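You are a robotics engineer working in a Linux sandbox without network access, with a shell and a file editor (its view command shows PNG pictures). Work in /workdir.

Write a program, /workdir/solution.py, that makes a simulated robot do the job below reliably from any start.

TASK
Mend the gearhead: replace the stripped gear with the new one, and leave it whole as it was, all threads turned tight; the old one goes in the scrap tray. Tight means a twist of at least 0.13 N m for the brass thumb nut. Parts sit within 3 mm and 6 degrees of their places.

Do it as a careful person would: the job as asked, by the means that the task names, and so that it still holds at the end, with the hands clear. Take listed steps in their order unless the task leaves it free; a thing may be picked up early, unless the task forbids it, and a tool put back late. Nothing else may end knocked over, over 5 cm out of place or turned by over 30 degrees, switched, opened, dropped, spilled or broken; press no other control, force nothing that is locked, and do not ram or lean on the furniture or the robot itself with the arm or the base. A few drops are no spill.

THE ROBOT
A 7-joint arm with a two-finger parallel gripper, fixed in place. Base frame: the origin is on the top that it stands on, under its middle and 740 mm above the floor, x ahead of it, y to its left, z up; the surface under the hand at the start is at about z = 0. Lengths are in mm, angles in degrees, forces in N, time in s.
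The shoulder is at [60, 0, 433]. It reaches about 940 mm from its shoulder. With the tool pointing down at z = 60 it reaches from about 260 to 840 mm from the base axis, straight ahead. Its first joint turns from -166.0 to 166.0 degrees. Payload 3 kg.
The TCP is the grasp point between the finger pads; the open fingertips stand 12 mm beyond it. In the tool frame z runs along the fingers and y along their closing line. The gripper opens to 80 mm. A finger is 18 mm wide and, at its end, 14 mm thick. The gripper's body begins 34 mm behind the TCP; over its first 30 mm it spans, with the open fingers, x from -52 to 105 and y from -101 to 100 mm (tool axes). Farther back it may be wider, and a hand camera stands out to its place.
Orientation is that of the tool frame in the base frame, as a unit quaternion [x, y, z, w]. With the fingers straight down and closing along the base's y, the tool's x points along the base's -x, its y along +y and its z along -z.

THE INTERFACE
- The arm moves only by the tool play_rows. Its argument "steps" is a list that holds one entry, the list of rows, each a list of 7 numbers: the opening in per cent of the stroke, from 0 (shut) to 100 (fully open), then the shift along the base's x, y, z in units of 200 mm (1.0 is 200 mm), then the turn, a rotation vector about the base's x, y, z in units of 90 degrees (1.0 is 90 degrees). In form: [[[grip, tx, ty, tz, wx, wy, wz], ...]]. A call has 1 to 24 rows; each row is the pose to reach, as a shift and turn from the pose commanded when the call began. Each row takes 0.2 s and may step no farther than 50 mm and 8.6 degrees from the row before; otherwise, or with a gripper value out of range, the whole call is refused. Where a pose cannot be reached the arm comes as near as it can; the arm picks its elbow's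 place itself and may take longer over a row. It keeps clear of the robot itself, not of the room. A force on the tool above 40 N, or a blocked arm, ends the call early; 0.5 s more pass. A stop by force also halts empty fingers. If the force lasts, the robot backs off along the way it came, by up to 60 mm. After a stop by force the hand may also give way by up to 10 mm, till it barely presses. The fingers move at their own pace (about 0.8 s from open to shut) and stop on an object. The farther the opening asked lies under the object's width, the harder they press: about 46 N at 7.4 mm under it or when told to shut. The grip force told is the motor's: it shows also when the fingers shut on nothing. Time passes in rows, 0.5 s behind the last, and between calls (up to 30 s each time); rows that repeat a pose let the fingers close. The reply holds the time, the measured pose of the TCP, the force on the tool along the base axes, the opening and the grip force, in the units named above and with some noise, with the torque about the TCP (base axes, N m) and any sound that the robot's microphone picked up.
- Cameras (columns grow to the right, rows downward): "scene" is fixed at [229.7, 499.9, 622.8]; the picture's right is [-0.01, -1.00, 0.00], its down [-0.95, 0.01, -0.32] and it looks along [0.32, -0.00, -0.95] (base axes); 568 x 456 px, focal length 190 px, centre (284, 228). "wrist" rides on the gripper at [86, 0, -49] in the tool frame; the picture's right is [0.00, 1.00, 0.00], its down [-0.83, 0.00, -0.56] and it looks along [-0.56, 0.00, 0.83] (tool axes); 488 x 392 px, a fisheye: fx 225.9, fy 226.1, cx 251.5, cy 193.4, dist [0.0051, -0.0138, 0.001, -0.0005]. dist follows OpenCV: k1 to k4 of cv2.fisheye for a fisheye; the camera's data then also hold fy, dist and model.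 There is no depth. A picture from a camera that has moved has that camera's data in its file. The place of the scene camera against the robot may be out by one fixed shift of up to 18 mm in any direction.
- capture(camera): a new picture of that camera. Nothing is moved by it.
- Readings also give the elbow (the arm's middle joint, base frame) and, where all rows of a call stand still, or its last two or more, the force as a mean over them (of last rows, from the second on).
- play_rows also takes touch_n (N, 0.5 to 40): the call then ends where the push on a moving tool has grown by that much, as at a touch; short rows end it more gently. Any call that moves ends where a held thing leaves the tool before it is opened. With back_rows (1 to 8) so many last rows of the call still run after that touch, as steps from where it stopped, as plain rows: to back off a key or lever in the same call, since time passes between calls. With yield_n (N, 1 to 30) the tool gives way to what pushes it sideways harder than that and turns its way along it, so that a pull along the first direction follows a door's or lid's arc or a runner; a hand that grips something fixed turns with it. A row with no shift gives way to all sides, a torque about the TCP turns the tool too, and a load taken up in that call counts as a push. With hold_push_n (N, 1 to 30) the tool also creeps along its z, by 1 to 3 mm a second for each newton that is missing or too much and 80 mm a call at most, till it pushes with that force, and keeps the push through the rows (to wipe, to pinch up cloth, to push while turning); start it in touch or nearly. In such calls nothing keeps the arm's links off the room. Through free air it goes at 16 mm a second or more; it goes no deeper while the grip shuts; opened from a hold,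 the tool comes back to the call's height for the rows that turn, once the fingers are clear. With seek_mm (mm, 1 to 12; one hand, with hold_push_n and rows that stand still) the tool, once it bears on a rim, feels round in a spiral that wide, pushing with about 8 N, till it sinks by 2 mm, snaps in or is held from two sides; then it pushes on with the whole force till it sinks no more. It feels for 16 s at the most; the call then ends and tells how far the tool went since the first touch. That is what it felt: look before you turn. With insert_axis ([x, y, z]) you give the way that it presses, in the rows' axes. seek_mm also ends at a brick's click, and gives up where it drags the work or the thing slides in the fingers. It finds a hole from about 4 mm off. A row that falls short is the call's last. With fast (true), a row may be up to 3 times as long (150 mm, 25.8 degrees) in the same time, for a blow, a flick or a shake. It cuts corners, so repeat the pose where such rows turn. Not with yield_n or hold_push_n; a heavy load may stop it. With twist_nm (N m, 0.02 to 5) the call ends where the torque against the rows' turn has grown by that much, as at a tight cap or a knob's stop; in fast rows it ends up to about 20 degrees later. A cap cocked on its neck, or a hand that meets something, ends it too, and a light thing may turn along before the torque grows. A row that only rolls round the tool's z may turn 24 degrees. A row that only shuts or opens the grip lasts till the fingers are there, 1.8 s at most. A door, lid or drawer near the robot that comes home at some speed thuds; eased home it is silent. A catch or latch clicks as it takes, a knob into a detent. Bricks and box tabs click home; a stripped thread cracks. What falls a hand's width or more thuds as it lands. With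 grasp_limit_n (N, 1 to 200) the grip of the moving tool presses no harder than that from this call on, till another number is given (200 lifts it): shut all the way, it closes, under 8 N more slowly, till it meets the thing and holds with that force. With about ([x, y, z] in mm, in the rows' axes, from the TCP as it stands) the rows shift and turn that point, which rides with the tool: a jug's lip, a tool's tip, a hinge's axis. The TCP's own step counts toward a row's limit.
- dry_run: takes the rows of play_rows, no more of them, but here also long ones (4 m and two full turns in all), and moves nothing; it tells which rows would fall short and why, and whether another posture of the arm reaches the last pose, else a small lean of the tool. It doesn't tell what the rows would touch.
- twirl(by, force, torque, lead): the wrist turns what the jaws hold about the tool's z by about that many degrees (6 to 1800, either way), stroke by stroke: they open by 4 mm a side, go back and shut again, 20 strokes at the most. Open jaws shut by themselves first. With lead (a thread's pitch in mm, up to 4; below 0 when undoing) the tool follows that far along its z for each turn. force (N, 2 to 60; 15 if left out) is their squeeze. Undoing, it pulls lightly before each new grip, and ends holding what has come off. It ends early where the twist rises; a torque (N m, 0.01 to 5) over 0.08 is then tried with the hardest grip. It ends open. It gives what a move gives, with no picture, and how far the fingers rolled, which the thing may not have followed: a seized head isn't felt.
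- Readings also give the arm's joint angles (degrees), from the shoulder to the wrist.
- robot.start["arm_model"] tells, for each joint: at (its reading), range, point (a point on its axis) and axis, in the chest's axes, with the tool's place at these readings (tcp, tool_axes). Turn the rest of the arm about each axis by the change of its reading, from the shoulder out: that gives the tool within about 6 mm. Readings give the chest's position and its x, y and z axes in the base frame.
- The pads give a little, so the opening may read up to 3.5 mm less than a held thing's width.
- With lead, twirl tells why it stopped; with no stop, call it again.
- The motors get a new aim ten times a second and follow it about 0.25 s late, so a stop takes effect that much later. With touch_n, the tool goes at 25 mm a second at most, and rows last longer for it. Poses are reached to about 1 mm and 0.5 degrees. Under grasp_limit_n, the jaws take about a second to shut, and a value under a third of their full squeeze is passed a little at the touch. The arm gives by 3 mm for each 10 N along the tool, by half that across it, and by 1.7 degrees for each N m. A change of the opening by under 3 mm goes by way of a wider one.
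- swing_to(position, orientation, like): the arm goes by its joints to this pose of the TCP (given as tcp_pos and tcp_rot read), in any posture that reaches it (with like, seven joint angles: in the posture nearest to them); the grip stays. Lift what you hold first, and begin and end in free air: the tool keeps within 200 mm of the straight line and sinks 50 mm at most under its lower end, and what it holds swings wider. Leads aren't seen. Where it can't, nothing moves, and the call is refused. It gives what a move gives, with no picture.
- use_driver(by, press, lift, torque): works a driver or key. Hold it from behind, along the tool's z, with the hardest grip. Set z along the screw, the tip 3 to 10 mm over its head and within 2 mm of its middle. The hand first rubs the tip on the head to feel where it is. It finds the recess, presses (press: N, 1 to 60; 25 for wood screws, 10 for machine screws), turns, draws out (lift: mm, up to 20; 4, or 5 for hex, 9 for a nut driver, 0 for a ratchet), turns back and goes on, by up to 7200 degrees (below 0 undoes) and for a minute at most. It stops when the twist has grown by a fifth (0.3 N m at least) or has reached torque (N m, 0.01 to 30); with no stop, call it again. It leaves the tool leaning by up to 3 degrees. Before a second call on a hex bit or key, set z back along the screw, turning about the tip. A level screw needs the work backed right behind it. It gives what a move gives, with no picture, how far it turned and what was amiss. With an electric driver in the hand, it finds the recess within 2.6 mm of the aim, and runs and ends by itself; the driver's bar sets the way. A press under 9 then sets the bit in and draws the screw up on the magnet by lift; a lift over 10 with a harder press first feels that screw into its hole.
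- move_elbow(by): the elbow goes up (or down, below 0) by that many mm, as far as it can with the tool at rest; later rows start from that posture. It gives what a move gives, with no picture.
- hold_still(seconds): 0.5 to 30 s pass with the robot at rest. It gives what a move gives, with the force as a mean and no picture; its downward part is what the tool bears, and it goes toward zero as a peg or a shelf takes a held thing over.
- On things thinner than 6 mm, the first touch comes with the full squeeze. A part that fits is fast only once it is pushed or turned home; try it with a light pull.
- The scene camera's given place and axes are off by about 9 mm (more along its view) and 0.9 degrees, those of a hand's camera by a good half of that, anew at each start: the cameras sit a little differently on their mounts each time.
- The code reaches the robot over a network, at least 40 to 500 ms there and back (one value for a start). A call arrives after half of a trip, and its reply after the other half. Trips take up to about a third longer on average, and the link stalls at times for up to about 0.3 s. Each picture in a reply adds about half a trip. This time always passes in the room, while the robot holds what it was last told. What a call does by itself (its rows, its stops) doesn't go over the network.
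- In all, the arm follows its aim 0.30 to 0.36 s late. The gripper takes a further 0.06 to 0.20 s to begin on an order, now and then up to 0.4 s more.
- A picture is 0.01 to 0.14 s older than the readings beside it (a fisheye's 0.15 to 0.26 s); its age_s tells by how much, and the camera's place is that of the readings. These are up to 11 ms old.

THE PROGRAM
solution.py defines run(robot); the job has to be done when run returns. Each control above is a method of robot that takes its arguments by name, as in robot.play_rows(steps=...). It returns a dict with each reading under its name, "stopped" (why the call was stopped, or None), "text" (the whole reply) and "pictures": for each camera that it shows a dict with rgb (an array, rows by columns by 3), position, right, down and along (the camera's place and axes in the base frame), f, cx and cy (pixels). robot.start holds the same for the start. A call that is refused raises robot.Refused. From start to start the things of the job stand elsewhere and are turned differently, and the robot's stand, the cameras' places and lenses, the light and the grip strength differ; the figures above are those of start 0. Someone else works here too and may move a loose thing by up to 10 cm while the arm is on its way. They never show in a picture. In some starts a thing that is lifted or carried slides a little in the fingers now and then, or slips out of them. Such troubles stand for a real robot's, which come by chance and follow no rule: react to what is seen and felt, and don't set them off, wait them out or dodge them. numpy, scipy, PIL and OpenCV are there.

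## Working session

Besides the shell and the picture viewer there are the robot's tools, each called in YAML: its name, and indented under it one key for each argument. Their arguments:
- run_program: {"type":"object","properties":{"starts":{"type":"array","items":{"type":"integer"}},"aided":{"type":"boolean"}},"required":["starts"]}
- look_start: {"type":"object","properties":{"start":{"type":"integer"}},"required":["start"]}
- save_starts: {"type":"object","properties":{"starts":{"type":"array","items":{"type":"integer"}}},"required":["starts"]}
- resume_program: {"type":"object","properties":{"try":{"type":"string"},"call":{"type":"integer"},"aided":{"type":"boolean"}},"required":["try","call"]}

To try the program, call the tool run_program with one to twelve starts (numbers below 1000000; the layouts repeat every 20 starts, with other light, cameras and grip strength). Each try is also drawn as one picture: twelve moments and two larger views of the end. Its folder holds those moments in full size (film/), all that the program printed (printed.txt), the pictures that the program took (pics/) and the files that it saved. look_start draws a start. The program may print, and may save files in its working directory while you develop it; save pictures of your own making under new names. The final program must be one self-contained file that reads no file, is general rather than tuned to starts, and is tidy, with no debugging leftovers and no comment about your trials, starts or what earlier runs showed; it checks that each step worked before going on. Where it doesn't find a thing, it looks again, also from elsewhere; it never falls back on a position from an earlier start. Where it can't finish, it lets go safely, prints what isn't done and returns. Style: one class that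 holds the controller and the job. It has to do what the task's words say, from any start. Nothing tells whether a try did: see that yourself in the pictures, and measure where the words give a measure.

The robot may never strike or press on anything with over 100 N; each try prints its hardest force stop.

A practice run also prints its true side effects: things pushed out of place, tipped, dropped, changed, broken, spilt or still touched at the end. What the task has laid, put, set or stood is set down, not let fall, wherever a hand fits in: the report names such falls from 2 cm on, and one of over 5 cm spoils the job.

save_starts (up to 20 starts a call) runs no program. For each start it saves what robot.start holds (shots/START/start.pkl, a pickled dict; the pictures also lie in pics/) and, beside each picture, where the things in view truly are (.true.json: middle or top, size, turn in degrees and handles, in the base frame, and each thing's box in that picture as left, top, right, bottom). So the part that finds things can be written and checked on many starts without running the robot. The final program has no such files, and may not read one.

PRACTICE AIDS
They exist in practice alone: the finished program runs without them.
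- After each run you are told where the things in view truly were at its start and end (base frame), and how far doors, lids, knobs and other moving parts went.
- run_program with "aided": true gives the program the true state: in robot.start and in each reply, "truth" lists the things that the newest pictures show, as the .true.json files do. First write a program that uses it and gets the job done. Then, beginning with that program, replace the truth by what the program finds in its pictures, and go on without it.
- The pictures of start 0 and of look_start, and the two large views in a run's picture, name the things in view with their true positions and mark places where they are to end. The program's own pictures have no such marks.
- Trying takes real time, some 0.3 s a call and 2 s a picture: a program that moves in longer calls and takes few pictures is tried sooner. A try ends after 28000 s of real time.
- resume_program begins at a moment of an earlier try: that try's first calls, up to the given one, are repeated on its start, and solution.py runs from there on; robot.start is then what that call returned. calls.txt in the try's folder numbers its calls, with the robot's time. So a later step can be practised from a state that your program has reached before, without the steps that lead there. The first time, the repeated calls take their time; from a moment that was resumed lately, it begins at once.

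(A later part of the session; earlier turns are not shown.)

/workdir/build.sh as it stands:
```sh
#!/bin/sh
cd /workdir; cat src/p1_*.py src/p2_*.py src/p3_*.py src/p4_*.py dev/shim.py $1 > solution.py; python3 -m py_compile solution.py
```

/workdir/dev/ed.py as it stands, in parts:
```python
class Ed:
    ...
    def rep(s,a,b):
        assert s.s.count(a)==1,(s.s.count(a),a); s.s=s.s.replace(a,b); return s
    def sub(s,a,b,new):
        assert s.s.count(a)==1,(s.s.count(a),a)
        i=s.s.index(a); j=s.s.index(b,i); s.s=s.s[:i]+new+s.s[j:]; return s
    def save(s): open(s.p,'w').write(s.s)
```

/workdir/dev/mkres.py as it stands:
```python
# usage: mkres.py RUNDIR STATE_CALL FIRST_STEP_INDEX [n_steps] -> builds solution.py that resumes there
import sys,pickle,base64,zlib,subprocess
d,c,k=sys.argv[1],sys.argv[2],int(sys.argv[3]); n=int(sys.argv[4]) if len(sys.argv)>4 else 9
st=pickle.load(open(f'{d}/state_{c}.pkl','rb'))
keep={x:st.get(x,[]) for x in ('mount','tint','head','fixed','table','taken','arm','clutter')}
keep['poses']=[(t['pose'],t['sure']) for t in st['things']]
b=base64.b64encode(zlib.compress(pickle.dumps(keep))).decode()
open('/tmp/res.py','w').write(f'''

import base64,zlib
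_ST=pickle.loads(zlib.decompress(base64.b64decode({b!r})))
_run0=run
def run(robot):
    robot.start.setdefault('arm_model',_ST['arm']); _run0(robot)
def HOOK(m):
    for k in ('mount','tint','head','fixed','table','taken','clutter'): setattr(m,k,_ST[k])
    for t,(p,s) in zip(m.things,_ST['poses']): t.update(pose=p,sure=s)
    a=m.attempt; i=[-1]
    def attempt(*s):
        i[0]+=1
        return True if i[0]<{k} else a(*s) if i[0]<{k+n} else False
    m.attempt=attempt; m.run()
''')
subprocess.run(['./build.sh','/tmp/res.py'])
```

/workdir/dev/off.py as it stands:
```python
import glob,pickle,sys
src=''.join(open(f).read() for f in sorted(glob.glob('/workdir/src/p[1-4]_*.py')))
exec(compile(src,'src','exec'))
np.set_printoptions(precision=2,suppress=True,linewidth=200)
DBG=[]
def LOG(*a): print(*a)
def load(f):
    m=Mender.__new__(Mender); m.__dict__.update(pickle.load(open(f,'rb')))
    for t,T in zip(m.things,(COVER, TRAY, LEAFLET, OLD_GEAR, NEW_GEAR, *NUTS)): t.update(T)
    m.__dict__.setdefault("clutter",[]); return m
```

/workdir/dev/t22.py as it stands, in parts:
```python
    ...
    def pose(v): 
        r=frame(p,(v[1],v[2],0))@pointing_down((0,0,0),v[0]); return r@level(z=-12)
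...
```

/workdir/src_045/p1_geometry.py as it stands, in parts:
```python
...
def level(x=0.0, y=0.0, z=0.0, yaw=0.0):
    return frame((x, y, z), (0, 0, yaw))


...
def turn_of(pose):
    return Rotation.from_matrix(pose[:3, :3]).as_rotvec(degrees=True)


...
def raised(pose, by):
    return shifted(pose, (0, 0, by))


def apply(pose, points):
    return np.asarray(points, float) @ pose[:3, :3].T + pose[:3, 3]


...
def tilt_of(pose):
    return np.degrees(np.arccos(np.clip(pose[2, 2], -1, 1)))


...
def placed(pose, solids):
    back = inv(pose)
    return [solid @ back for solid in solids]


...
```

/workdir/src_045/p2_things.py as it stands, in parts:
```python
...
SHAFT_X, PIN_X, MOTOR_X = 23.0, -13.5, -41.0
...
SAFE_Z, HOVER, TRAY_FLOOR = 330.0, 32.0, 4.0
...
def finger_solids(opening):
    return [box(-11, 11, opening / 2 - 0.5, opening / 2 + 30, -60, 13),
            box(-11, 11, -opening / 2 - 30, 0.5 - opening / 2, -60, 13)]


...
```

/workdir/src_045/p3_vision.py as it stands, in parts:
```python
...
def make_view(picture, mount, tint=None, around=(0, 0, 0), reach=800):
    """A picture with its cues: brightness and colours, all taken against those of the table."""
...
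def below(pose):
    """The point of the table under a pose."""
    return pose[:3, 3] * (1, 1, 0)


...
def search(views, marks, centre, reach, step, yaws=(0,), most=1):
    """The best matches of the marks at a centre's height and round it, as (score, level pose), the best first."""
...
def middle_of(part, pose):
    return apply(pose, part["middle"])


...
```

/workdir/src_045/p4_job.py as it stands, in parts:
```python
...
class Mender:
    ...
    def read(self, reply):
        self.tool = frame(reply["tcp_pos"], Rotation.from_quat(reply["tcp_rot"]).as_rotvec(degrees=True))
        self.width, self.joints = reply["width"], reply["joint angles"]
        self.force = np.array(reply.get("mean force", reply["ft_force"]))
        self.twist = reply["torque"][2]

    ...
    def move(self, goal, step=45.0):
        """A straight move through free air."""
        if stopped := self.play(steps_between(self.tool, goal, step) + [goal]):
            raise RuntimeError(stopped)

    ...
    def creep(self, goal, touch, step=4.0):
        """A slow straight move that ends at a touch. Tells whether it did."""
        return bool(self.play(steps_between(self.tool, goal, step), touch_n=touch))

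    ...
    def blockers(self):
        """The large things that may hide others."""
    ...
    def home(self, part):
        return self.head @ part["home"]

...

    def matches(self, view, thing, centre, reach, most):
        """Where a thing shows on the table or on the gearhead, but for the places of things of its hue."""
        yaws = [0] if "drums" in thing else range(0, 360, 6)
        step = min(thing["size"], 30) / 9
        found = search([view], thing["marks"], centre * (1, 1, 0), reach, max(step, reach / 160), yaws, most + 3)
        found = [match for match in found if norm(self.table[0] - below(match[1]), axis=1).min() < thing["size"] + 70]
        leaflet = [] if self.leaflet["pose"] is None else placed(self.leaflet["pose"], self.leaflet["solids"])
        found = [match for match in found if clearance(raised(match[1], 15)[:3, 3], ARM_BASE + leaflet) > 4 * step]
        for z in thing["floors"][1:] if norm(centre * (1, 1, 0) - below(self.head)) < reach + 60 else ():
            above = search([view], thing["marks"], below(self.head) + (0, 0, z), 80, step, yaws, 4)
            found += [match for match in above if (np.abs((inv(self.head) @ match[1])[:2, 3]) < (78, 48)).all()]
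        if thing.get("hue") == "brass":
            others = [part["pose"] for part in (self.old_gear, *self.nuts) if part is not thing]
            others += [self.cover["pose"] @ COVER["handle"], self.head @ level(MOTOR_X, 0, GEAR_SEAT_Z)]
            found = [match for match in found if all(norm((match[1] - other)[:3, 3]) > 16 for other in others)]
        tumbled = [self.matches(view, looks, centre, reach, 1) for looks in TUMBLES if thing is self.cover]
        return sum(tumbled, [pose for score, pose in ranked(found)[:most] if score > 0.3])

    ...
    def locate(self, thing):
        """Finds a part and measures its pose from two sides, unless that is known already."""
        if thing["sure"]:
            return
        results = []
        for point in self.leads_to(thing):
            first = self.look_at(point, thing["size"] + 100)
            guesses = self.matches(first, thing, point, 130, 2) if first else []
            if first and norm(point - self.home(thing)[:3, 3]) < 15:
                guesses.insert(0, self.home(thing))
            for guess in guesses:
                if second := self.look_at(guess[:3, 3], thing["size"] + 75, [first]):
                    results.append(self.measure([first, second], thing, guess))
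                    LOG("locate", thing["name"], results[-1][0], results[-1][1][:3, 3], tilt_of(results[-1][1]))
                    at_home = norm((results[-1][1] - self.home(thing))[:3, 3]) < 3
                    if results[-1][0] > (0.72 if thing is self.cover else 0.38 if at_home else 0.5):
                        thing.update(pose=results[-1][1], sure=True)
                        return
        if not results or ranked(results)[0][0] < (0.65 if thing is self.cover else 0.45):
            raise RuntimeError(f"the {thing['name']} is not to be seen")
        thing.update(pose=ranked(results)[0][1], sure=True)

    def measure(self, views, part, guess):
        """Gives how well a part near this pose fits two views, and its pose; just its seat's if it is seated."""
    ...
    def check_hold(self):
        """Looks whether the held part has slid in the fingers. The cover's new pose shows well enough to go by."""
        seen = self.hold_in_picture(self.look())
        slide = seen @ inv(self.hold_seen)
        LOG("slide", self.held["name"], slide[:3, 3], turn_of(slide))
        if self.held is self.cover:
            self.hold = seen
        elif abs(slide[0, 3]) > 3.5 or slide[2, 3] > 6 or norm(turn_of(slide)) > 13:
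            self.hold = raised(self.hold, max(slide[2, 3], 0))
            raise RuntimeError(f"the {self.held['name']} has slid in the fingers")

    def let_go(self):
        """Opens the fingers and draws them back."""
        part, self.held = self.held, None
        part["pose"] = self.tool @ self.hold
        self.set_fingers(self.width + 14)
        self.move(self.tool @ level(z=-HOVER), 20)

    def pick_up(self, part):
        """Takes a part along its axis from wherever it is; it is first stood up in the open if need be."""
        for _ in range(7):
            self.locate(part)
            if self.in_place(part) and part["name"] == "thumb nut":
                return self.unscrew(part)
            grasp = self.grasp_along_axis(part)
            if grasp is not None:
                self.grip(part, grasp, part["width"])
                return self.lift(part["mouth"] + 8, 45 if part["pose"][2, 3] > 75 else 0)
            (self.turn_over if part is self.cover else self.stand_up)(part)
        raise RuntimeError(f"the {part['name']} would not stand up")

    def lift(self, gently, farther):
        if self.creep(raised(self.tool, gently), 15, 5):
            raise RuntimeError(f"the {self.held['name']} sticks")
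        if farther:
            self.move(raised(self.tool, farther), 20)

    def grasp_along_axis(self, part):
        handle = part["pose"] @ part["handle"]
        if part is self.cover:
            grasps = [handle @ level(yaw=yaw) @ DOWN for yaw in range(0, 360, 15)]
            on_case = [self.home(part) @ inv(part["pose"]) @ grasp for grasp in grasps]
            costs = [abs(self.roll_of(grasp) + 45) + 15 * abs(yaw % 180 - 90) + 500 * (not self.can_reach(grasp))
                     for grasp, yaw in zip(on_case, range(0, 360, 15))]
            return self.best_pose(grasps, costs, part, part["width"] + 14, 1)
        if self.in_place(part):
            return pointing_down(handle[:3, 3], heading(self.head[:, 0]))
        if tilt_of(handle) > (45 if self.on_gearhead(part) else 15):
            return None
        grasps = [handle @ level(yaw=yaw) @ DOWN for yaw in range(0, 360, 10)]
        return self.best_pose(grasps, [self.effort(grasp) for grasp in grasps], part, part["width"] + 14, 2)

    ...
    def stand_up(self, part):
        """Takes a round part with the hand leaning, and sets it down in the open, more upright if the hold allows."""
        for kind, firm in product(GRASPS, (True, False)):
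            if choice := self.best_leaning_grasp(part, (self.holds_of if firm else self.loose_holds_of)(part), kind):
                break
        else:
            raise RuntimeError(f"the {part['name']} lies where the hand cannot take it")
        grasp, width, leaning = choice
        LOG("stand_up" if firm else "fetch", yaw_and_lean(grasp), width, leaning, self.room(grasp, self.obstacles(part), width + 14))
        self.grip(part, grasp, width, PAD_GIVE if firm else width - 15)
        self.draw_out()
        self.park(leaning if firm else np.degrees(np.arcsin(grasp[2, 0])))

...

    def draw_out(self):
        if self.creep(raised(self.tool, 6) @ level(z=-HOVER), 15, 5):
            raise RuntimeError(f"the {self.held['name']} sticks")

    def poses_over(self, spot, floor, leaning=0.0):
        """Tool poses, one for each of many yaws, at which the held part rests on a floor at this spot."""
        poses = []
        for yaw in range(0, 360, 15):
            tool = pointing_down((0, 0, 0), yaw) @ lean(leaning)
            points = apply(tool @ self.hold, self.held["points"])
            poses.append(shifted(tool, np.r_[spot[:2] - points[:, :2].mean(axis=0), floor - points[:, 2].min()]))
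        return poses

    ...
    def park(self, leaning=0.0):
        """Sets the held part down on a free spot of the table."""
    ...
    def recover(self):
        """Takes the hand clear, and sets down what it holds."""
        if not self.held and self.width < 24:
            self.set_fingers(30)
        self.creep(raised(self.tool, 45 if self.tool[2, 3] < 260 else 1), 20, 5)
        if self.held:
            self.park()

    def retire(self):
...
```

View /workdir/runs/046_start281/film.png

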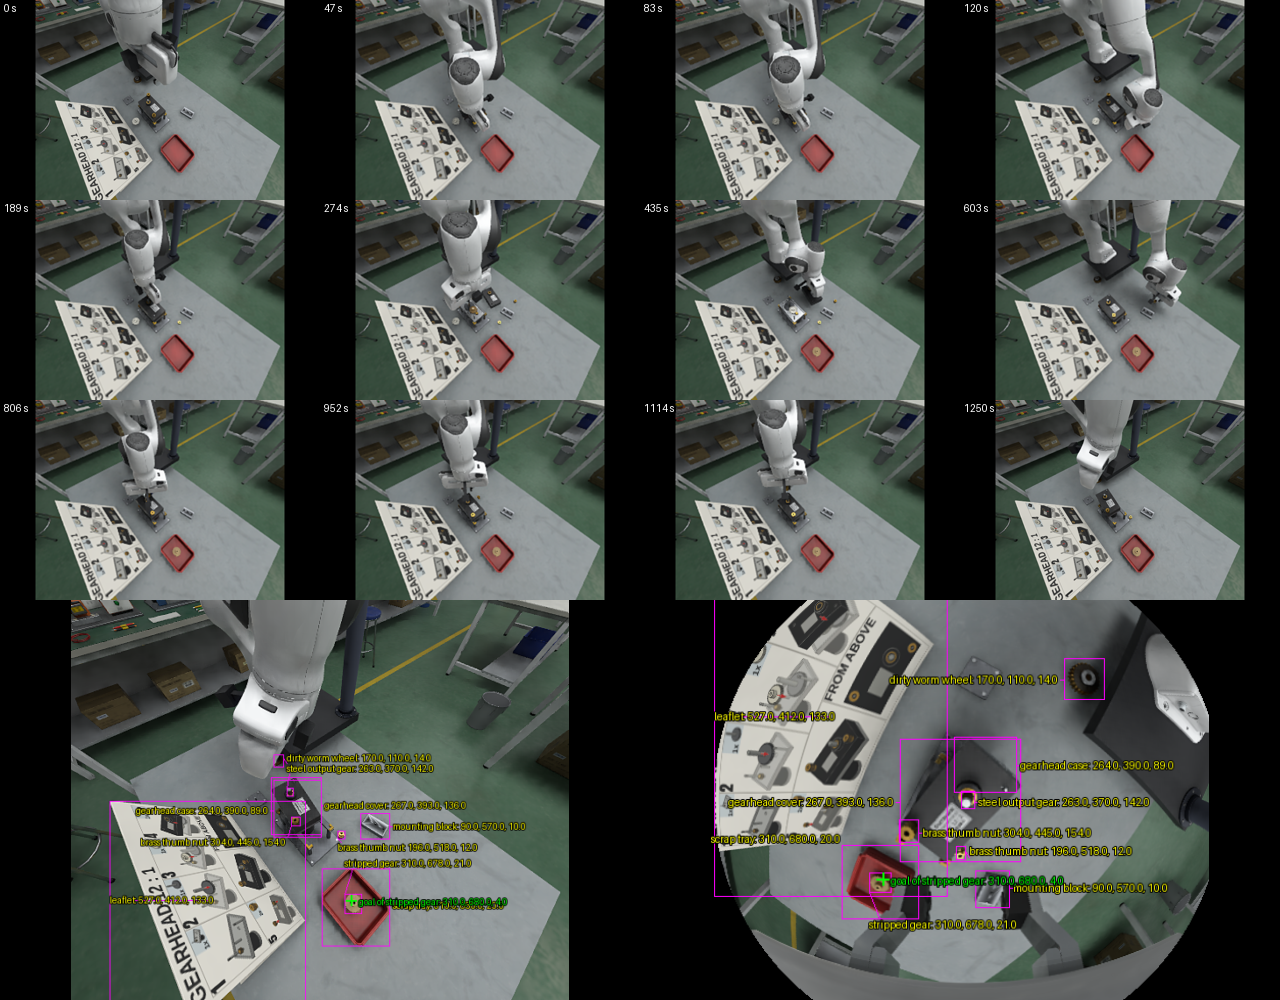

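```bash
cd /workdir && grep -E "^(27[3-9]|28[0-9]|29[0-3]) " runs/046_start281/trace.txt | cut -c1-215; python3 - <<'E'
import pickle,cv2,numpy as np
P=pickle.load(open('runs/046_start281/log.pkl','rb'))
ks=[53,54,55,56,57,58]
ims=[cv2.putText(np.ascontiguousarray((P[k]['pic']['rgb']*1.2).clip(0,255).astype(np.uint8)[...,::-1]),str(k),(5,25),0,.8,(0,255,255),2) for k in ks]
cv2.imwrite('z.png',np.vstack([np.hstack(ims[i:i+3]) for i in (0,3)]))
E
```

```text
273 play_ 5 {'touch_n': 15} t 612.2 [-13.8, 550.3, 42.6] yaw 0.0 [-0.  0.] F [0.2, 0.1, -0.4] Tz -0.01 w 18.8 36.3 j [88, 46, 8, 118, -19, 17, -69]  
274 play_ 24  t 616.5 [184.5, 443.5, 181.8] yaw 36.6 [ 0.3 -0. ] F [0.7, 1.0, 0.7] Tz -0.02 w 0.0 27.7 j [46, 16, 25, 144, -18, 22, -129] stopped in row 18: the held thing left the tool; the commanded pose is now th
275 play_ 3  t 618.3 [184.1, 444.1, 181.1] yaw 36.6 [ 0.3 -0. ] F [0.03, 0.01, 0.13] Tz 0.01 w 29.9 0.0 j [46, 16, 25, 144, -19, 22, -129]  
276 play_ 10 {'touch_n': 20} t 621.2 [184.5, 442.9, 226.2] yaw 36.6 [ 0.3 -0. ] F [0.0, -0.2, 0.1] Tz -0.01 w 29.9 0.0 j [42, 8, 31, 145, -9, 28, -136]  
277 swing  {'position': [184.5, 442.9, 226.2], 'like': [np.float64(71.61114288077164), np.float64(7.244272983993072), np.float64(2.6000000000000014), np.float64(145.43707698670877), np.float64(-0.6470960724994967), 
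278 play_ 5  t 624.9 [193.8, 352.7, 266.7] yaw 23.8 [-0.1 -0.1] F [0.14, -0.77, 0.34] Tz 0.0 w 29.9 0.0 j [66, -11, 4, 160, 1, 31, -135]  
279 pic 53 []
280 play_ 5  t 627.2 [272.9, 388.0, 229.9] yaw 23.8 [-0.1 -0.1] F [0.65, 0.44, -0.02] Tz 0.03 w 29.9 0.0 j [61, 4, 0, 149, 0, 27, -142]  
281 pic 54 []
282 play_ 4  t 632.6 [268.6, 407.7, 188.7] yaw 20.1 [0.2 0.3] F [0.35, 0.28, -0.5] Tz 0.04 w 43.0 0.1 j [62, 13, 1, 145, 0, 22, -137]  
283 pic 55 []
284 play_ 2  t 634.2 [265.6, 407.4, 188.8] yaw 20.1 [0.2 0.3] F [-0.3, 0.1, 0.5] Tz 0.04 w 43.0 0.1 j [62, 13, 1, 146, 0, 22, -137]  
285 play_ 7 {'touch_n': 8} t 636.4 [265.1, 406.4, 162.1] yaw 20.1 [-0.2 -0.3] F [0.5, 0.1, 0.8] Tz -0.01 w 43.0 0.0 j [65, 17, -2, 145, 1, 18, -137]  
286 play_ 2 {'touch_n': 8} t 637.6 [265.7, 407.1, 156.7] yaw 19.7 [-0.2 -0.3] F [0.2, -0.5, 0.5] Tz -0.02 w 43.0 0.0 j [65, 18, -2, 145, 1, 17, -137]  
287 play_ 3 {'grasp_limit_n': 200} t 639.3 [266.5, 405.4, 156.7] yaw 19.3 [-0.3 -0.1] F [1.83, -3.39, 0.93] Tz -0.07 w 31.5 36.3 j [65, 18, -2, 145, 1, 17, -137]  
288 pic 56 []
289 play_ 8 {'touch_n': 15} t 641.0 [266.4, 405.0, 157.1] yaw 19.2 [0. 0.] F [3.0, -2.3, 1.2] Tz -0.25 w 31.3 35.8 j [64, 18, -1, 145, 1, 17, -137] stopped in row 3: the force on the tool changed by as much as was a
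290 play_ 10 {'touch_n': 20} t 642.5 [265.8, 404.8, 157.7] yaw 18.8 [-0.2 -0. ] F [3.0, -1.8, -2.5] Tz -0.22 w 31.2 35.9 j [64, 18, -1, 145, 0, 17, -136] stopped in row 4: the force on the tool changed by as much as
291 play_ 23  t 644.3 [263.3, 410.7, 239.9] yaw 20.2 [ 0.2 -0.3] F [-0.9, -0.9, -0.2] Tz -0.02 w 0.1 27.8 j [63, 5, 1, 146, -1, 29, -136] stopped in row 5: the held thing left the tool; the commanded pose is now the
292 play_ 3  t 646.2 [263.3, 410.1, 239.2] yaw 20.2 [ 0.2 -0.3] F [0.06, -0.08, 0.03] Tz -0.04 w 30.1 0.0 j [63, 5, 1, 146, -1, 29, -136]  
293 play_ 10 {'touch_n': 20} t 649.0 [263.8, 410.2, 284.6] yaw 20.2 [ 0.2 -0.3] F [0.9, 0.5, -1.3] Tz 0.0 w 30.1 0.0 j [62, -1, 1, 145, 0, 36, -136]  
```

View /workdir/z.png

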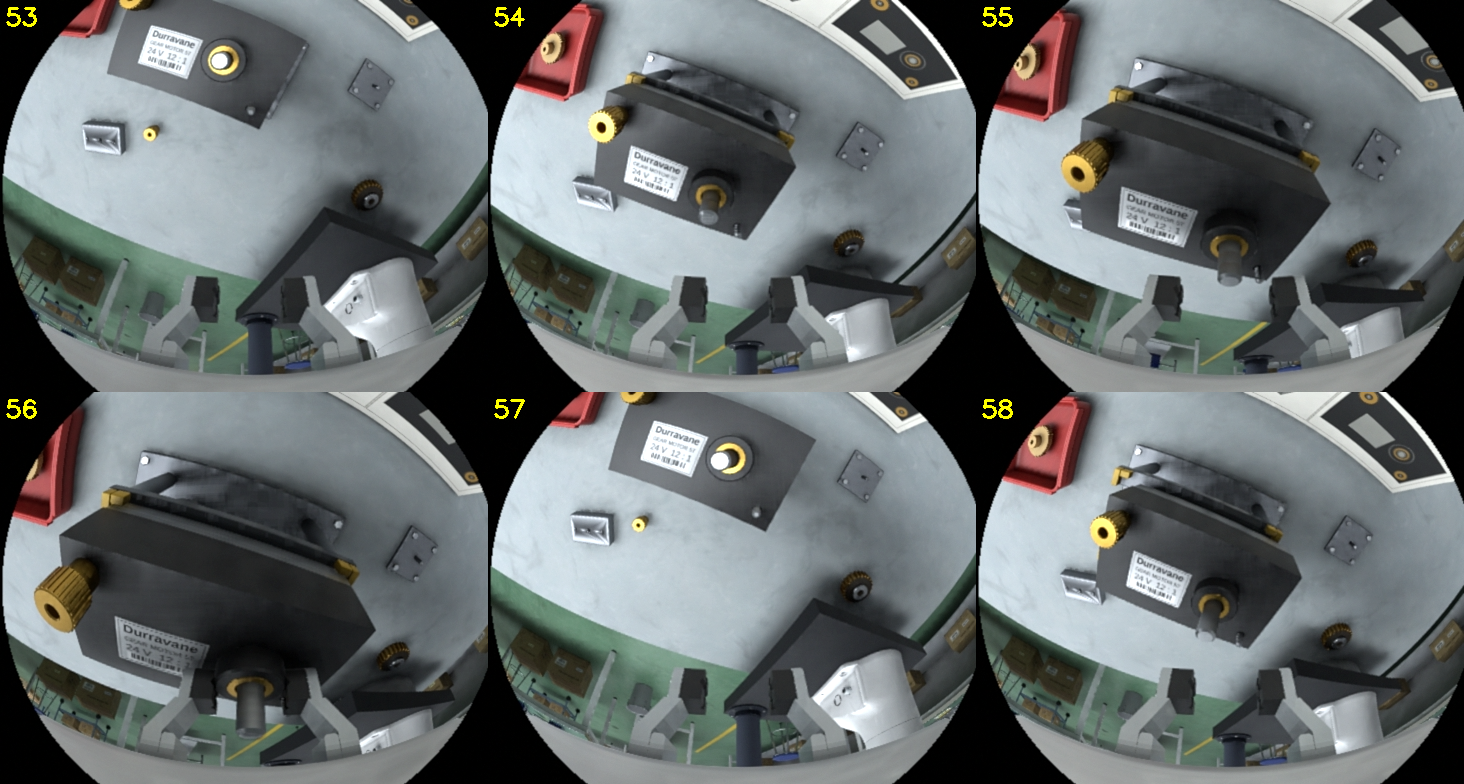

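```bash
cd /workdir && sed 's/np.float64//g' runs/046_start282/log.txt | awk '/STEP tighten the second/{f=1} f' | grep -v "results\|at home\|untwist" | cut -c1-130 | head -42; echo; sed 's/np.float64//g' runs/046_start289/log.txt | awk '/STEP fit the new/{f=1} f' | grep -v "results\|at home\|untwist" | cut -c1-130 | head -60
```

```text
[219 578s p43] STEP tighten the second thumb nut
[224 589s p45] locate thumb nut 0.827 [ 440.21 -150.01    0.  ] 0.000
[226 592s p46] sighting thumb nut 0.824 [ 440.46 -150.14    0.  ] [ 0.25 -0.12  0.  ]
[233 608s p47] TROUBLE the thumb nut has left the fingers
[235 613s p47] STEP tighten the second thumb nut
[240 620s p49] locate thumb nut 0.468 [ 320.18 -226.8    74.79] 28.000
[243 628s p50] locate thumb nut 0.699 [ 398.1  -193.89    0.  ] 0.000
[243 628s p50] stand_up ((89.99999999999999), array([-25.,   0.,   0.])) 19.600 -20.000 7.325
[245 644s p51] sighting thumb nut 0.717 [ 397.85 -193.64    0.  ] [-0.25  0.25  0.  ]
[254 661s p53] park [ 530.14 -179.7     0.  ] 0 96
[256 666s p53] set_down -0.084
[263 680s p55] locate thumb nut 0.818 [ 532.56 -178.5     0.  ] 0.000
[265 684s p56] sighting thumb nut 0.807 [ 532.81 -178.25    0.  ] [0.25 0.25 0.  ]
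[274 704s p58] slide thumb nut [-0.02 -0.    3.  ] [ 0.   -2.62  0.  ]
[278 711s p58] seat 8.499 [-0.6 -0.6 -0.1]
[279 716s p58] seek 2.898 [ 0.54 -1.91  2.9 ]
[280 717s p58] seat 2.898 [-1.6 -0.8  0.3]
[281 722s p58] seek 2.896 [ 0.54 -2.31  2.9 ]
[282 723s p58] seat 2.896 [-0.2 -1.3 -0.4]
[283 729s p58] seek 2.896 [ 0.54 -2.31  2.9 ]
[284 730s p58] seat 2.896 [-0.8 -1.3 -1. ]
[285 736s p58] seek 2.797 [ 0.54 -2.21  2.8 ]
[285 736s p58] TROUBLE the thumb nut does not go home
[290 748s p59] park [ 530.14 -179.7     0.  ] 0 96
[292 753s p59] set_down 6.046
[294 756s p59] STEP tighten the second thumb nut
[298 761s p61] locate thumb nut 0.786 [ 529.99 -178.09    0.  ] 0.000
[300 765s p62] sighting thumb nut 0.851 [ 530.49 -177.84    0.  ] [0.5  0.25 0.  ]
[307 778s p63] TROUBLE the thumb nut has left the fingers
[309 783s p63] STEP tighten the second thumb nut
[314 792s p65] locate thumb nut 0.638 [ 469.29 -166.18    9.8 ] 90.000
[314 792s p65] stand_up ((77.5), array([-17.09,   3.79,   0.  ])) 24.000 0.000 19.618
[318 804s p66] sighting thumb nut 0.636 [ 470.04 -164.68    9.8 ] [0.75 1.5  0.  ]
[327 822s p68] park [470.14   0.3    0.  ] 0 96
[329 827s p68] set_down 0.925
[335 836s p70] locate thumb nut 0.611 [470.44 -12.16   9.8 ] 90.000
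[335 836s p70] stand_up ((105.00000000000001), array([-19.32,  -5.18,  -0.  ])) 19.600 50.000 61.041
[337 842s p71] sighting thumb nut 0.811 [470.82 -11.29   9.8 ] [0.38 0.88 0.  ]
[342 852s p72] swing refused [45.0, 42.0, -29.9, 148.1, -0.6, -3.9, 97.4]
[344 857s p73] park [470.14   0.3    0.  ] 0 0
[346 862s p73] set_down 0.807
[352 872s p75] locate thumb nut 0.849 [474.98  -1.04   0.  ] 0.000

[115 335s p22] STEP fit the new gear
[119 344s p24] locate new gear 0.809 [380.08 403.95   0.  ] 0.000
[121 347s p25] sighting new gear 0.749 [380.08 403.45   0.  ] [ 0.  -0.5  0. ]
[129 363s p26] TROUBLE the new gear has left the fingers
[131 369s p26] STEP fit the new gear
[135 374s p28] locate new gear 0.142 [221.63 561.94  32.2 ] 90.000
[138 383s p29] locate new gear 0.179 [198.83 402.82  32.2 ] 90.000
[144 395s p32] locate new gear 0.142 [ 97.19 409.42  66.56] 139.000
[146 399s p33] locate new gear 0.090 [ 83.19 432.48  57.2 ] 90.000
[150 407s p35] locate new gear 0.128 [270.77 812.44  26.2 ] 90.000
[152 412s p36] locate new gear 0.304 [258.54 701.89  22.2 ] 90.000
[160 430s p40] locate new gear 0.740 [384.67 316.81  31.49] 138.000
[160 430s p40] stand_up ((-127.50000000000001), array([11.9 , -9.13,  0.  ])) 44.400 -15.000 3.677
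[163 436s p41] sighting new gear 0.280 [385.55 316.56  31.49] [ 0.88 -0.25  0.  ]
[173 460s p43] park [-59.58 495.2    0.  ] 0 120
[175 465s p43] set_down 0.288
[181 474s p45] locate new gear 0.673 [-55.67 484.79  31.49] 138.000
[181 474s p45] stand_up ((-72.49999999999999), array([-19.07,  -6.01,  -0.  ])) 44.400 -20.000 28.734
[183 478s p46] sighting new gear 0.758 [-55.67 484.29  31.49] [ 0.  -0.5  0. ]
[192 495s p48] park [-74.58 525.2    0.  ] 0 120
[194 500s p48] set_down 0.352
[200 509s p50] locate new gear 0.684 [-73.78 506.95  22.2 ] 90.000
[200 509s p50] stand_up ((89.99999999999999), array([-20.,   0.,   0.])) 44.400 47.500 24.355
[203 519s p51] sighting new gear 0.629 [-74.03 506.2   22.2 ] [-0.25 -0.75  0.  ]
[213 540s p53] park [-59.58 510.2    0.  ] 0 0
[215 545s p53] set_down -0.264
[221 554s p55] locate new gear 0.814 [-63.91 508.19   0.  ] 0.000
[223 557s p56] sighting new gear 0.681 [-63.66 507.81   0.  ] [ 0.25 -0.38  0.  ]
[232 576s p58] slide new gear [ 0.01 -0.    0.62] [-0.    1.12  0.  ]
[236 583s p58] seat 34.500 [-1.1 -0.2  0.2]
[237 590s p58] seek -0.197 [ 0.29 -0.68 -0.2 ]
[238 591s p58] seat -0.197 [0.2 0.2 1. ]
[244 601s p60] locate new gear 0.615 [270.91 494.45  98.  ] 0.000
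[244 601s p60] STEP put the cover back
[248 608s p62] locate cover 0.911 [ 91.32 451.44  -0.13] 0.133
[250 614s p63] sighting cover 0.915 [ 90.89 451.37  -0.13] [-0.43 -0.07  0.  ]
[258 630s p65] slide cover [ 0.46 -0.01  0.05] [0.11 0.01 0.06]
[265 642s p65] seat 40.939 [ 1.   0.8 -0.9]
[266 650s p65] seek 4.042 [0.3  0.18 4.09]
[267 651s p65] seat 4.042 [ 0.9  0.1 -0.2]
[269 654s p65] twist -3 3.942 [ 0.11  0.1  -0.  ]
[270 656s p65] seat 3.942 [1.7 0.9 1.6]
[272 659s p65] twist 4.500 3.794 [0.14 0.08 0.  ]
[273 660s p65] seat 3.794 [0.6 0.6 0.2]
[275 664s p65] twist -6 3.788 [ 0.18  0.15 -0.  ]
[276 665s p65] seat 3.688 [1.4 0.  0. ]
[278 668s p65] twist 3 3.687 [ 0.17  0.14 -0.  ]
[279 670s p65] seat 3.687 [ 1.4  0.4 -0.2]
[281 673s p65] twist 0 3.640 [-0.15 -0.03 -0.  ]
[282 674s p65] seat 3.639 [0.6 1.3 0.3]
[284 677s p65] twist 1.500 3.643 [ 0.11  0.08 -0.  ]
[285 679s p65] seat 3.643 [2.6 1.9 0. ]
[287 682s p65] twist -3 3.592 [ 0.19  0.15 -0.  ]
[288 683s p65] seat 3.592 [0.1 0.2 0. ]
[290 686s p65] twist 1.500 3.543 [ 0.18  0.15 -0.  ]
[291 688s p65] seat 3.544 [ 0.2  0.3 -0.7]
[293 691s p65] twist 1.500 3.544 [-0.11  0.29 -0.  ]
[294 692s p65] seat 3.544 [-0.9  0.6  0.3]
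[296 695s p65] twist -3 3.695 [-0.29  0.06  0.  ]
[297 697s p65] seat 3.695 [0.8 0.6 0. ]
```

```bash
cd /workdir && cat runs/04[0-6]_*/log.txt | grep "slide" | grep -v cover | python3 -c "
import sys,re,numpy as np
v=np.array([[float(x) for x in re.findall(r'\[([^\]]*)\]',l)[1].split()] for l in sys.stdin])
print(len(v),np.sort(v[:,2])[[0,1,2]],np.sort(v[:,2])[-14:])"
cat > /tmp/e.py <<'E'
import sys; sys.path.insert(0,'dev')
from ed import Ed
e=Ed('p4_job.py')
e.sub('''        if thing.get("hue") == "brass":''','''        tumbled = [self.matches''','''        found = [match for match in found if not self.mistaken(thing, match[1])]
''')
e.rep('''    def matches(self, view, thing, centre, reach, most):
        """Where a thing shows on the table or on the gearhead, but for the places of things of its hue."""
''','''    def mistaken(self, thing, pose):
        """Whether a brass part seen at this pose is in truth another one, the cover's bush or the motor's pinion."""
        if thing.get("hue") != "brass":
            return False
        others = [middle_of(part, part["pose"]) for part in (self.old_gear, *self.nuts) if part is not thing]
        fixed = [apply(self.cover["pose"], (SHAFT_X, 0, 46)), apply(self.head, (MOTOR_X, 0, 115))]
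        return (norm(others + fixed - middle_of(thing, pose), axis=1) < (14, 14, 21, 16)).any()

    def matches(self, view, thing, centre, reach, most):
        """Where a thing shows on the table or on the gearhead."""
''')
e.rep('''                    results.append(self.measure([first, second], thing, guess))
                    LOG("locate", thing["name"], results[-1][0], results[-1][1][:3, 3], tilt_of(results[-1][1]))
                    at_home = norm((results[-1][1] - self.home(thing))[:3, 3]) < 3
                    if results[-1][0] > (0.72 if thing is self.cover else 0.38 if at_home else 0.5):
                        thing.update(pose=results[-1][1], sure=True)
                        return
''','''                    score, pose = self.measure([first, second], thing, guess)
                    LOG("locate", thing["name"], score, pose[:3, 3], tilt_of(pose))
                    if self.mistaken(thing, pose):
                        continue
                    at_home = norm((pose - self.home(thing))[:3, 3]) < 3
                    if score > (0.72 if thing is self.cover else 0.38 if at_home else 0.5):
                        return thing.update(pose=pose, sure=True)
                    results.append((score, pose))
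''')
e.sub('''    def lift(self, gently, farther):''','''    def grasp_along_axis''','''    def pull(self, goal):
        """Draws the held part slowly away. One that sticks is not forced, but eased back and let go."""
        start, name = self.tool, self.held["name"]
        if self.creep(goal, 15, 5):
            self.creep(start, 15)
            self.let_go()
            raise RuntimeError(f"the {name} sticks")

''')
e.rep('''                return self.lift(part["mouth"] + 8, 45 if part["pose"][2, 3] > 75 else 0)
''','''                self.pull(raised(self.tool, part["mouth"] + 8))
                if part["pose"][2, 3] > 75:
                    self.move(raised(self.tool, 45), 20)
                return
''')
e.sub('''    def draw_out(self):''','''    def poses_over''','')
e.s=e.s.replace('        self.draw_out()\n','        self.pull(raised(self.tool, 6) @ level(z=-HOVER))\n')
e.rep('''        self.creep(raised(self.tool, 45 if self.tool[2, 3] < 260 else 1), 20, 5)
        if self.held:
            self.park()
''','''        clear = raised(self.tool, 45 if self.tool[2, 3] < 260 else 1)
        if self.held:
            self.pull(clear)
            self.park()
        else:
            self.creep(clear, 20, 5)
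''')
e.sub('''        if self.held is self.cover:
            self.hold = seen''','''    def let_go''','''        if self.held is self.cover:
            self.hold = seen
            return
        if slide[2, 3] > 2:
            self.hold = raised(self.hold, slide[2, 3])
        if abs(slide[0, 3]) > 3.5 or slide[2, 3] > 6 or norm(turn_of(slide)) > 13:
            raise RuntimeError(f"the {self.held['name']} has slid in the fingers")

''')
e.save()
E
python3 /tmp/e.py; grep -n "draw_out\|self.lift\|def pull\|self.pull" src/p4_job.py
cat > dev/t47.py <<'E'
exec(open('dev/off.py').read())
P=pickle.load(open('runs/046_start281/log.pkl','rb'))
m=load('runs/046_start281/state_276.pkl')
def V(e):
    v=make_view(e['pic'],e['mount'],e['tint'],below(e['tool']),250)
    v.update(fingers=placed(e['tool'], finger_solids(e['width'])), blockers=m.blockers()); return v
nut=m.nuts[1]
a,b=V(P[53]),V(P[54])
print([p[:3,3] for p in m.matches(a,nut,nut['pose'][:3,3],130,2)])
for g in (m.home(nut),level(262,410,141)):
    s,p=m.measure([a,b],nut,g); print(s,middle_of(nut,p),m.mistaken(nut,p))
for t in (*m.nuts,m.old_gear): print(m.mistaken(t,m.home(t)))
E
python3 dev/t47.py
```

```text
144 [-1.75 -1.74 -1.46] [ 1.21  1.23  1.24  1.49  1.62  1.76  2.01  2.16  2.5   2.7   3.    3.7
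  4.07 11.63]
640:                self.pull(raised(self.tool, part["mouth"] + 8))
647:    def pull(self, goal):
727:        self.pull(raised(self.tool, 6) @ level(z=-HOVER))
751:        self.pull(raised(self.tool, 6) @ level(z=-HOVER))
1054:            self.pull(clear)
[array([130.77, 483.62,   0.  ])]
  at home 0.17595193065663403 [-1.04  3.99 -0.75]
  results [(0.64, 90), (0.22, 0), (0.45, 142)]
0.6385947477210487 [270.13 405.22 150.8 ] True
  results [(0.42, 90), (0.46, 38)]
0.45881327113445586 [270.  406.5 152.8] True
False
False
False
```

```bash
cd /workdir && python3 dev/mkres.py runs/046_start281 276 8
```

```text
(no output)
```

resume_program:
  try: "046_start281"
  call: 276

```text
start 281: the program ran to its end; ended at 761 s after 59 calls; force stops 0; side effects: none; picture: runs/047_start281/film.png
truly, at the start (base frame, mm): steel output gear middle [270.0, 407.0, 134.0], turned -90.0 degrees; new gear middle [378.0, 393.0, 17.0], turned 160.0 degrees; gearhead cover middle [270.0, 430.0, 130.0], turned -90.0 degrees; brass thumb nut middle [297.0, 486.0, 153.0], turned -90.0 degrees; brass thumb nut middle [243.0, 374.0, 153.0], turned -90.0 degrees; scrap tray top [310.0, 680.0, 4.0], turned -90.0 degrees; gearhead case middle [270.0, 430.0, 83.0], turned -90.0 degrees; leaflet middle [527.0, 412.0, 133.0], turned -90.0 degrees; mounting block middle [90.0, 570.0, 10.0], turned -77.0 degrees; scrap tray middle [310.0, 680.0, 20.0], turned -90.0 degrees
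truly, at the end (base frame, mm): steel output gear middle [270.0, 407.0, 134.0], turned -91.0 degrees; gearhead cover middle [270.0, 430.0, 130.0], turned -91.0 degrees; brass thumb nut middle [297.0, 486.0, 153.0], turned 76.0 degrees; brass thumb nut middle [243.0, 374.0, 153.0], turned 172.0 degrees; stripped gear middle [310.0, 678.0, 21.0], turned -150.0 degrees; scrap tray top [310.0, 680.0, 4.0], turned -90.0 degrees; gearhead case middle [270.0, 430.0, 83.0], turned -90.0 degrees; leaflet middle [527.0, 412.0, 133.0], turned -90.0 degrees; dirty worm wheel middle [170.0, 110.0, 14.0], turned -77.0 degrees; mounting block middle [90.0, 570.0, 10.0], turned -77.0 degrees
A thumb nut is tight at 0.33 N m.
The gearhead is mended.
sim 761 s, real 281 s, cpu 4
```

```bash
cd /workdir && cat > dev/t48.py <<'E'
exec(open('dev/off.py').read())
import re,sys
def LOG(*a): pass
d=sys.argv[1]
P=pickle.load(open(d+'/log.pkl','rb'))
sts=sorted(glob.glob(d+'/state_*.pkl'),key=lambda f:int(re.findall(r'\d+',f)[-1]))
m=load(sts[-1]); m.held=None
def V(e):
    v=make_view(e['pic'],e['mount'],e['tint'],below(e['tool']),250)
    v.update(fingers=placed(e['tool'], finger_solids(e['width'])), blockers=m.blockers()); return v
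spots={'worm':(320,-100,0),'block':(-140,-180,0),'tray':(-250,40,0),'g1':(72,42,98),'g2':(-72,42,98),'g3':(72,-42,98),'g4':(-72,-42,98)}
out=[]
for name,loc in spots.items():
    c=apply(m.head,loc)
    cand=[]
    for k,e in enumerate(P[6:],6):
        if e['held']: continue
        v=dict(e['pic']); eye=np.array(v['position']); s=c-eye
        if s@np.array(v['along'])/norm(s)>0.6 and s@np.array(v['down'])/norm(s)<0.2: cand.append((norm(s),k,eye))
    cand.sort(key=lambda t:t[0])
    if not cand: continue
    a=cand[0]; b=next((x for x in cand if norm(x[2]-a[2])>70),None)
    if b is None: continue
    vs=[V(P[a[1]]),V(P[b[1]])]
    for part in (m.old_gear,m.nuts[1],m.new_gear):
        if name=='tray' and part is m.old_gear: continue
        for g in m.matches(vs[0],part,c,50,2):
            s,p=m.measure(vs,part,g)
            loc_=apply(inv(m.head),middle_of(part,p)).round()
            if s>0.35 and not m.mistaken(part,p): out.append((name,part['name'][:5],round(float(s),2),loc_.tolist(),round(a[0]),round(b[0])))
print(d[-3:],*out,sep='\n   ')
E
nproc; ls -d runs/046_* | grep -v 281 | xargs -P 4 -n 1 python3 dev/t48.py 2>&1 | cut -c1-110
```

```text
2
283
   ('worm', 'thumb', 0.39, [302.0, -104.0, 10.0], 173, 178)
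   ('g1', 'thumb', 0.44, [57.0, -26.0, 158.0], 170, 195)
   ('g2', 'strip', 0.42, [-15.0, 0.0, 110.0], 165, 198)
   ('g2', 'strip', 0.4, [-14.0, 1.0, 110.0], 165, 198)
284
280
   ('worm', 'thumb', 0.35, [300.0, -112.0, 10.0], 367, 422)
   ('g3', 'thumb', 0.44, [55.0, -32.0, 164.0], 169, 186)
   ('g3', 'thumb', 0.44, [55.0, -32.0, 164.0], 169, 186)
   ('g4', 'thumb', 0.52, [54.0, -28.0, 158.0], 155, 200)
282
   ('worm', 'strip', 0.5, [299.0, -100.0, 17.0], 366, 388)
   ('worm', 'strip', 0.5, [300.0, -103.0, 17.0], 366, 388)
   ('worm', 'thumb', 0.47, [301.0, -114.0, 10.0], 366, 388)
   ('worm', 'thumb', 0.42, [295.0, -103.0, 11.0], 366, 388)
   ('g3', 'thumb', 0.46, [53.0, -29.0, 161.0], 171, 195)
285
   ('worm', 'strip', 0.39, [302.0, -93.0, 17.0], 380, 422)
   ('worm', 'strip', 0.4, [302.0, -94.0, 17.0], 380, 422)
   ('g3', 'thumb', 0.41, [56.0, -26.0, 158.0], 171, 187)
287
   ('worm', 'strip', 0.38, [300.0, -86.0, 22.0], 425, 488)
   ('worm', 'thumb', 0.44, [302.0, -100.0, 10.0], 425, 488)
   ('g4', 'thumb', 0.45, [50.0, -28.0, 162.0], 155, 196)
   ('g4', 'thumb', 0.45, [50.0, -28.0, 162.0], 155, 196)
286
288
289
   ('worm', 'thumb', 0.4, [306.0, -116.0, 10.0], 367, 423)
   ('g1', 'new g', 0.47, [76.0, 109.0, 17.0], 153, 185)
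   ('g3', 'thumb', 0.36, [55.0, -31.0, 162.0], 167, 185)
   ('g3', 'thumb', 0.36, [55.0, -31.0, 162.0], 167, 185)
290
   ('g3', 'thumb', 0.44, [53.0, -40.0, 171.0], 117, 169)
   ('g4', 'thumb', 0.38, [-115.0, -39.0, 17.0], 64, 153)
291
   ('g3', 'thumb', 0.38, [56.0, -26.0, 158.0], 168, 196)
   ('g3', 'thumb', 0.38, [56.0, -26.0, 158.0], 168, 196)
   ('g4', 'thumb', 0.49, [54.0, -26.0, 158.0], 153, 192)
   ('g4', 'thumb', 0.49, [54.0, -26.0, 158.0], 153, 192)
```

```bash
cd /workdir && sed -e "s/^spots=.*/spots={'worm':(300,-100,0)}/" -e "s/if b is None: continue/if b is None or b[0]>260: continue/" -e "s/s>0.35 and/s>0.2 and/" -e "s/^print(d\[-3:\].*/out and print(d[-12:],*out,sep='\\\\n   ')/" -e "s/round(a\[0\]),round(b\[0\])))/round(a[0]),round(b[0]),round(float(clearance(middle_of(part,p),m.clutter)))  if m.clutter else None))/" dev/t48.py > dev/t49.py; ls -d runs/03[89]_* runs/04[0-2]_* runs/046* | xargs -P 2 -n 1 python3 dev/t49.py 2>&1 | cut -c1-110 | tail -60
```

```text
041_start255
   ('worm', 'strip', 0.33, [305.0, -96.0, 19.0], 181, 239, 401)
   ('worm', 'strip', 0.34, [304.0, -96.0, 19.0], 181, 239, 400)
   ('worm', 'thumb', 0.46, [293.0, -92.0, 25.0], 181, 239, 391)
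   ('worm', 'thumb', 0.51, [307.0, -84.0, 10.0], 181, 239, 406)
   ('worm', 'new g', 0.23, [322.0, -97.0, 17.0], 181, 239, 417)
   ('worm', 'new g', 0.24, [322.0, -97.0, 17.0], 181, 239, 417)
042_start256
   ('worm', 'strip', 0.34, [298.0, -113.0, 17.0], 208, 220, -4)
   ('worm', 'strip', 0.34, [299.0, -112.0, 17.0], 208, 220, -4)
   ('worm', 'thumb', 0.28, [298.0, -105.0, 10.0], 208, 220, -11)
   ('worm', 'thumb', 0.29, [298.0, -105.0, 10.0], 208, 220, -11)
   ('worm', 'new g', 0.24, [323.0, -97.0, 17.0], 208, 220, -4)
   ('worm', 'new g', 0.24, [322.0, -97.0, 17.0], 208, 220, -4)
042_start258
   ('worm', 'strip', 0.22, [318.0, -85.0, 17.0], 119, 176, -4)
   ('worm', 'thumb', 0.23, [305.0, -84.0, 10.0], 119, 176, -11)
   ('worm', 'thumb', 0.24, [323.0, -126.0, -40.0], 119, 176, -10)
042_start263
   ('worm', 'strip', 0.25, [306.0, -123.0, 37.0], 137, 182, 16)
   ('worm', 'strip', 0.23, [305.0, -124.0, 39.0], 137, 182, 18)
   ('worm', 'thumb', 0.2, [303.0, -124.0, 20.0], 137, 182, -1)
   ('worm', 'thumb', 0.21, [301.0, -124.0, 21.0], 137, 182, 0)
042_start270
   ('worm', 'thumb', 0.36, [299.0, -114.0, 10.0], 147, 189, 136)
   ('worm', 'thumb', 0.38, [308.0, -84.0, 10.0], 147, 189, 106)
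   ('worm', 'new g', 0.23, [316.0, -102.0, 17.0], 147, 189, 123)
   ('worm', 'new g', 0.23, [315.0, -102.0, 22.0], 147, 189, 124)
042_start273
   ('worm', 'strip', 0.41, [311.0, -97.0, 10.0], 148, 166, 260)
   ('worm', 'strip', 0.42, [310.0, -96.0, 10.0], 148, 166, 260)
   ('worm', 'thumb', 0.44, [300.0, -104.0, 10.0], 148, 166, 273)
   ('worm', 'thumb', 0.34, [299.0, -91.0, 10.0], 148, 166, 264)
   ('worm', 'new g', 0.4, [228.0, -92.0, 17.0], 148, 166, 315)
046_start283
   ('worm', 'strip', 0.25, [313.0, -110.0, 17.0], 162, 177, -4)
   ('worm', 'thumb', 0.34, [314.0, -117.0, 10.0], 162, 177, -11)
   ('worm', 'thumb', 0.22, [308.0, -113.0, 10.0], 162, 177, -11)
   ('worm', 'new g', 0.21, [323.0, -94.0, 17.0], 162, 177, -4)
   ('worm', 'new g', 0.22, [323.0, -94.0, 17.0], 162, 177, -4)
046_start284
   ('worm', 'strip', 0.21, [308.0, -89.0, 17.0], 189, 247, 118)
   ('worm', 'strip', 0.23, [311.0, -88.0, 11.0], 189, 247, 117)
   ('worm', 'thumb', 0.27, [302.0, -85.0, 10.0], 189, 247, 114)
   ('worm', 'thumb', 0.34, [314.0, -76.0, 10.0], 189, 247, 105)
   ('worm', 'new g', 0.21, [321.0, -99.0, 17.0], 189, 247, 128)
046_start288
   ('worm', 'thumb', 0.24, [306.0, -81.0, 10.0], 178, 189, 140)
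   ('worm', 'thumb', 0.27, [309.0, -76.0, -4.0], 178, 189, 137)
046_start290
   ('worm', 'thumb', 0.39, [300.0, -105.0, 10.0], 147, 217, 131)
   ('worm', 'thumb', 0.34, [329.0, -80.0, 10.0], 147, 217, 106)
   ('worm', 'new g', 0.21, [319.0, -104.0, 19.0], 147, 217, 129)
046_start291
   ('worm', 'strip', 0.24, [318.0, -84.0, 5.0], 163, 171, -16)
   ('worm', 'strip', 0.24, [315.0, -75.0, 17.0], 163, 171, -4)
   ('worm', 'thumb', 0.23, [312.0, -72.0, 10.0], 163, 171, -11)
   ('worm', 'thumb', 0.33, [299.0, -90.0, 10.0], 163, 171, -11)
   ('worm', 'new g', 0.22, [321.0, -98.0, 17.0], 163, 171, -4)
   ('worm', 'new g', 0.2, [316.0, -91.0, 25.0], 163, 171, 4)
```

```bash
cd /workdir && grep -H "locate \(thumb\|new\|strip\)" runs/03[89]_*/log.txt runs/04[0-6]_*/log.txt | python3 -c "
import sys,re
for l in sys.stdin:
    m=re.search(r'runs/(\S+)/log.txt:(\[.*?\]) locate (\w+ \w+) (\S+) \[(.*?)\] (\S+)',l)
    s=float(m.group(4)); z=float(m.group(5).split()[2])
    if 0.44<s<0.58 and abs(z-141)>1 and abs(z-98)>1: print(m.group(1),m.group(2),m.group(3),s,round(z),m.group(6))
" | awk '{print}' | head -50
```

```text
038_start207 [92 299s p22] thumb nut 0.531 0 0.000
038_start210 [368 1023s p87] thumb nut 0.572 10 90.000
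038_start210 [376 1043s p90] thumb nut 0.573 10 90.000
039_start229 [73 227s p12] thumb nut 0.494 151 90.000
041_start253 [75 217s p12] thumb nut 0.495 74 28.000
041_start253 [280 591s p92] new gear 0.504 35 0.000
041_start253 [661 1305s p264] new gear 0.574 22 90.000
041_start253 [684 1352s p274] new gear 0.576 22 90.000
042_start270 [360 796s p81] thumb nut 0.447 138 33.000
046_start281 [297 653s p58] thumb nut 0.556 151 90.000
046_start282 [240 620s p49] thumb nut 0.468 75 28.000
046_start288 [135 346s p27] stripped gear 0.49 6 41.000
```

```bash
cd /workdir && grep -A8 "^\[135 346s p27\] locate" runs/046_start288/log.txt | sed 's/np.float64//g' | cut -c1-140; grep -A5 "^\[92 299s p22\] locate" runs/038_start207/log.txt | cut -c1-140;  grep -A5 "^\[73 227s p12\] locate" runs/039_start229/log.txt | cut -c1-140
```

```text
[135 346s p27] locate stripped gear 0.490 [580.07 279.74   5.9 ] 41.000
[141 355s p30]   results [(0.76, 0)]
[141 355s p30] locate stripped gear 0.762 [721.1  212.44   4.  ] 0.000
[141 355s p30] STEP fit the new gear
[145 362s p32]   results [(0.8, 0)]
[145 362s p32] locate new gear 0.802 [395.49 160.26   0.  ] 0.000
[149 372s p33] sighting new gear 0.734 [393.99 160.51   0.  ] [-1.5   0.25  0.  ]
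[156 385s p34] TROUBLE the new gear has left the fingers
[158 389s p34] STEP fit the new gear
[92 299s p22] locate thumb nut 0.531 [130.91 629.98   0.  ] 0.000
[92 299s p22] STEP take off the cover
[95 310s p23] sighting cover 0.869 [220.05 479.69 106.  ] [-0.48 -0.31  0.  ]
[105 329s p25] park [ 40.52 450.     0.  ] 0 85
[107 334s p25] set_down -0.158
[109 337s p25] STEP put the stripped gear in the scrap tray
[73 227s p12] locate thumb nut 0.494 [273.22 471.22 150.8 ] 90.000
[76 234s p13]   results [(0.65, 90), (0.58, 94)]
[76 234s p13] locate thumb nut 0.645 [285.74 314.23   9.8 ] 90.000
[76 234s p13] STEP take off the cover
[78 241s p14] sighting cover 0.868 [268.96 479.2  106.  ] [-0.6  -0.38  0.  ]
[87 257s p16] park [ 89.56 449.57   0.  ] 0 97
```

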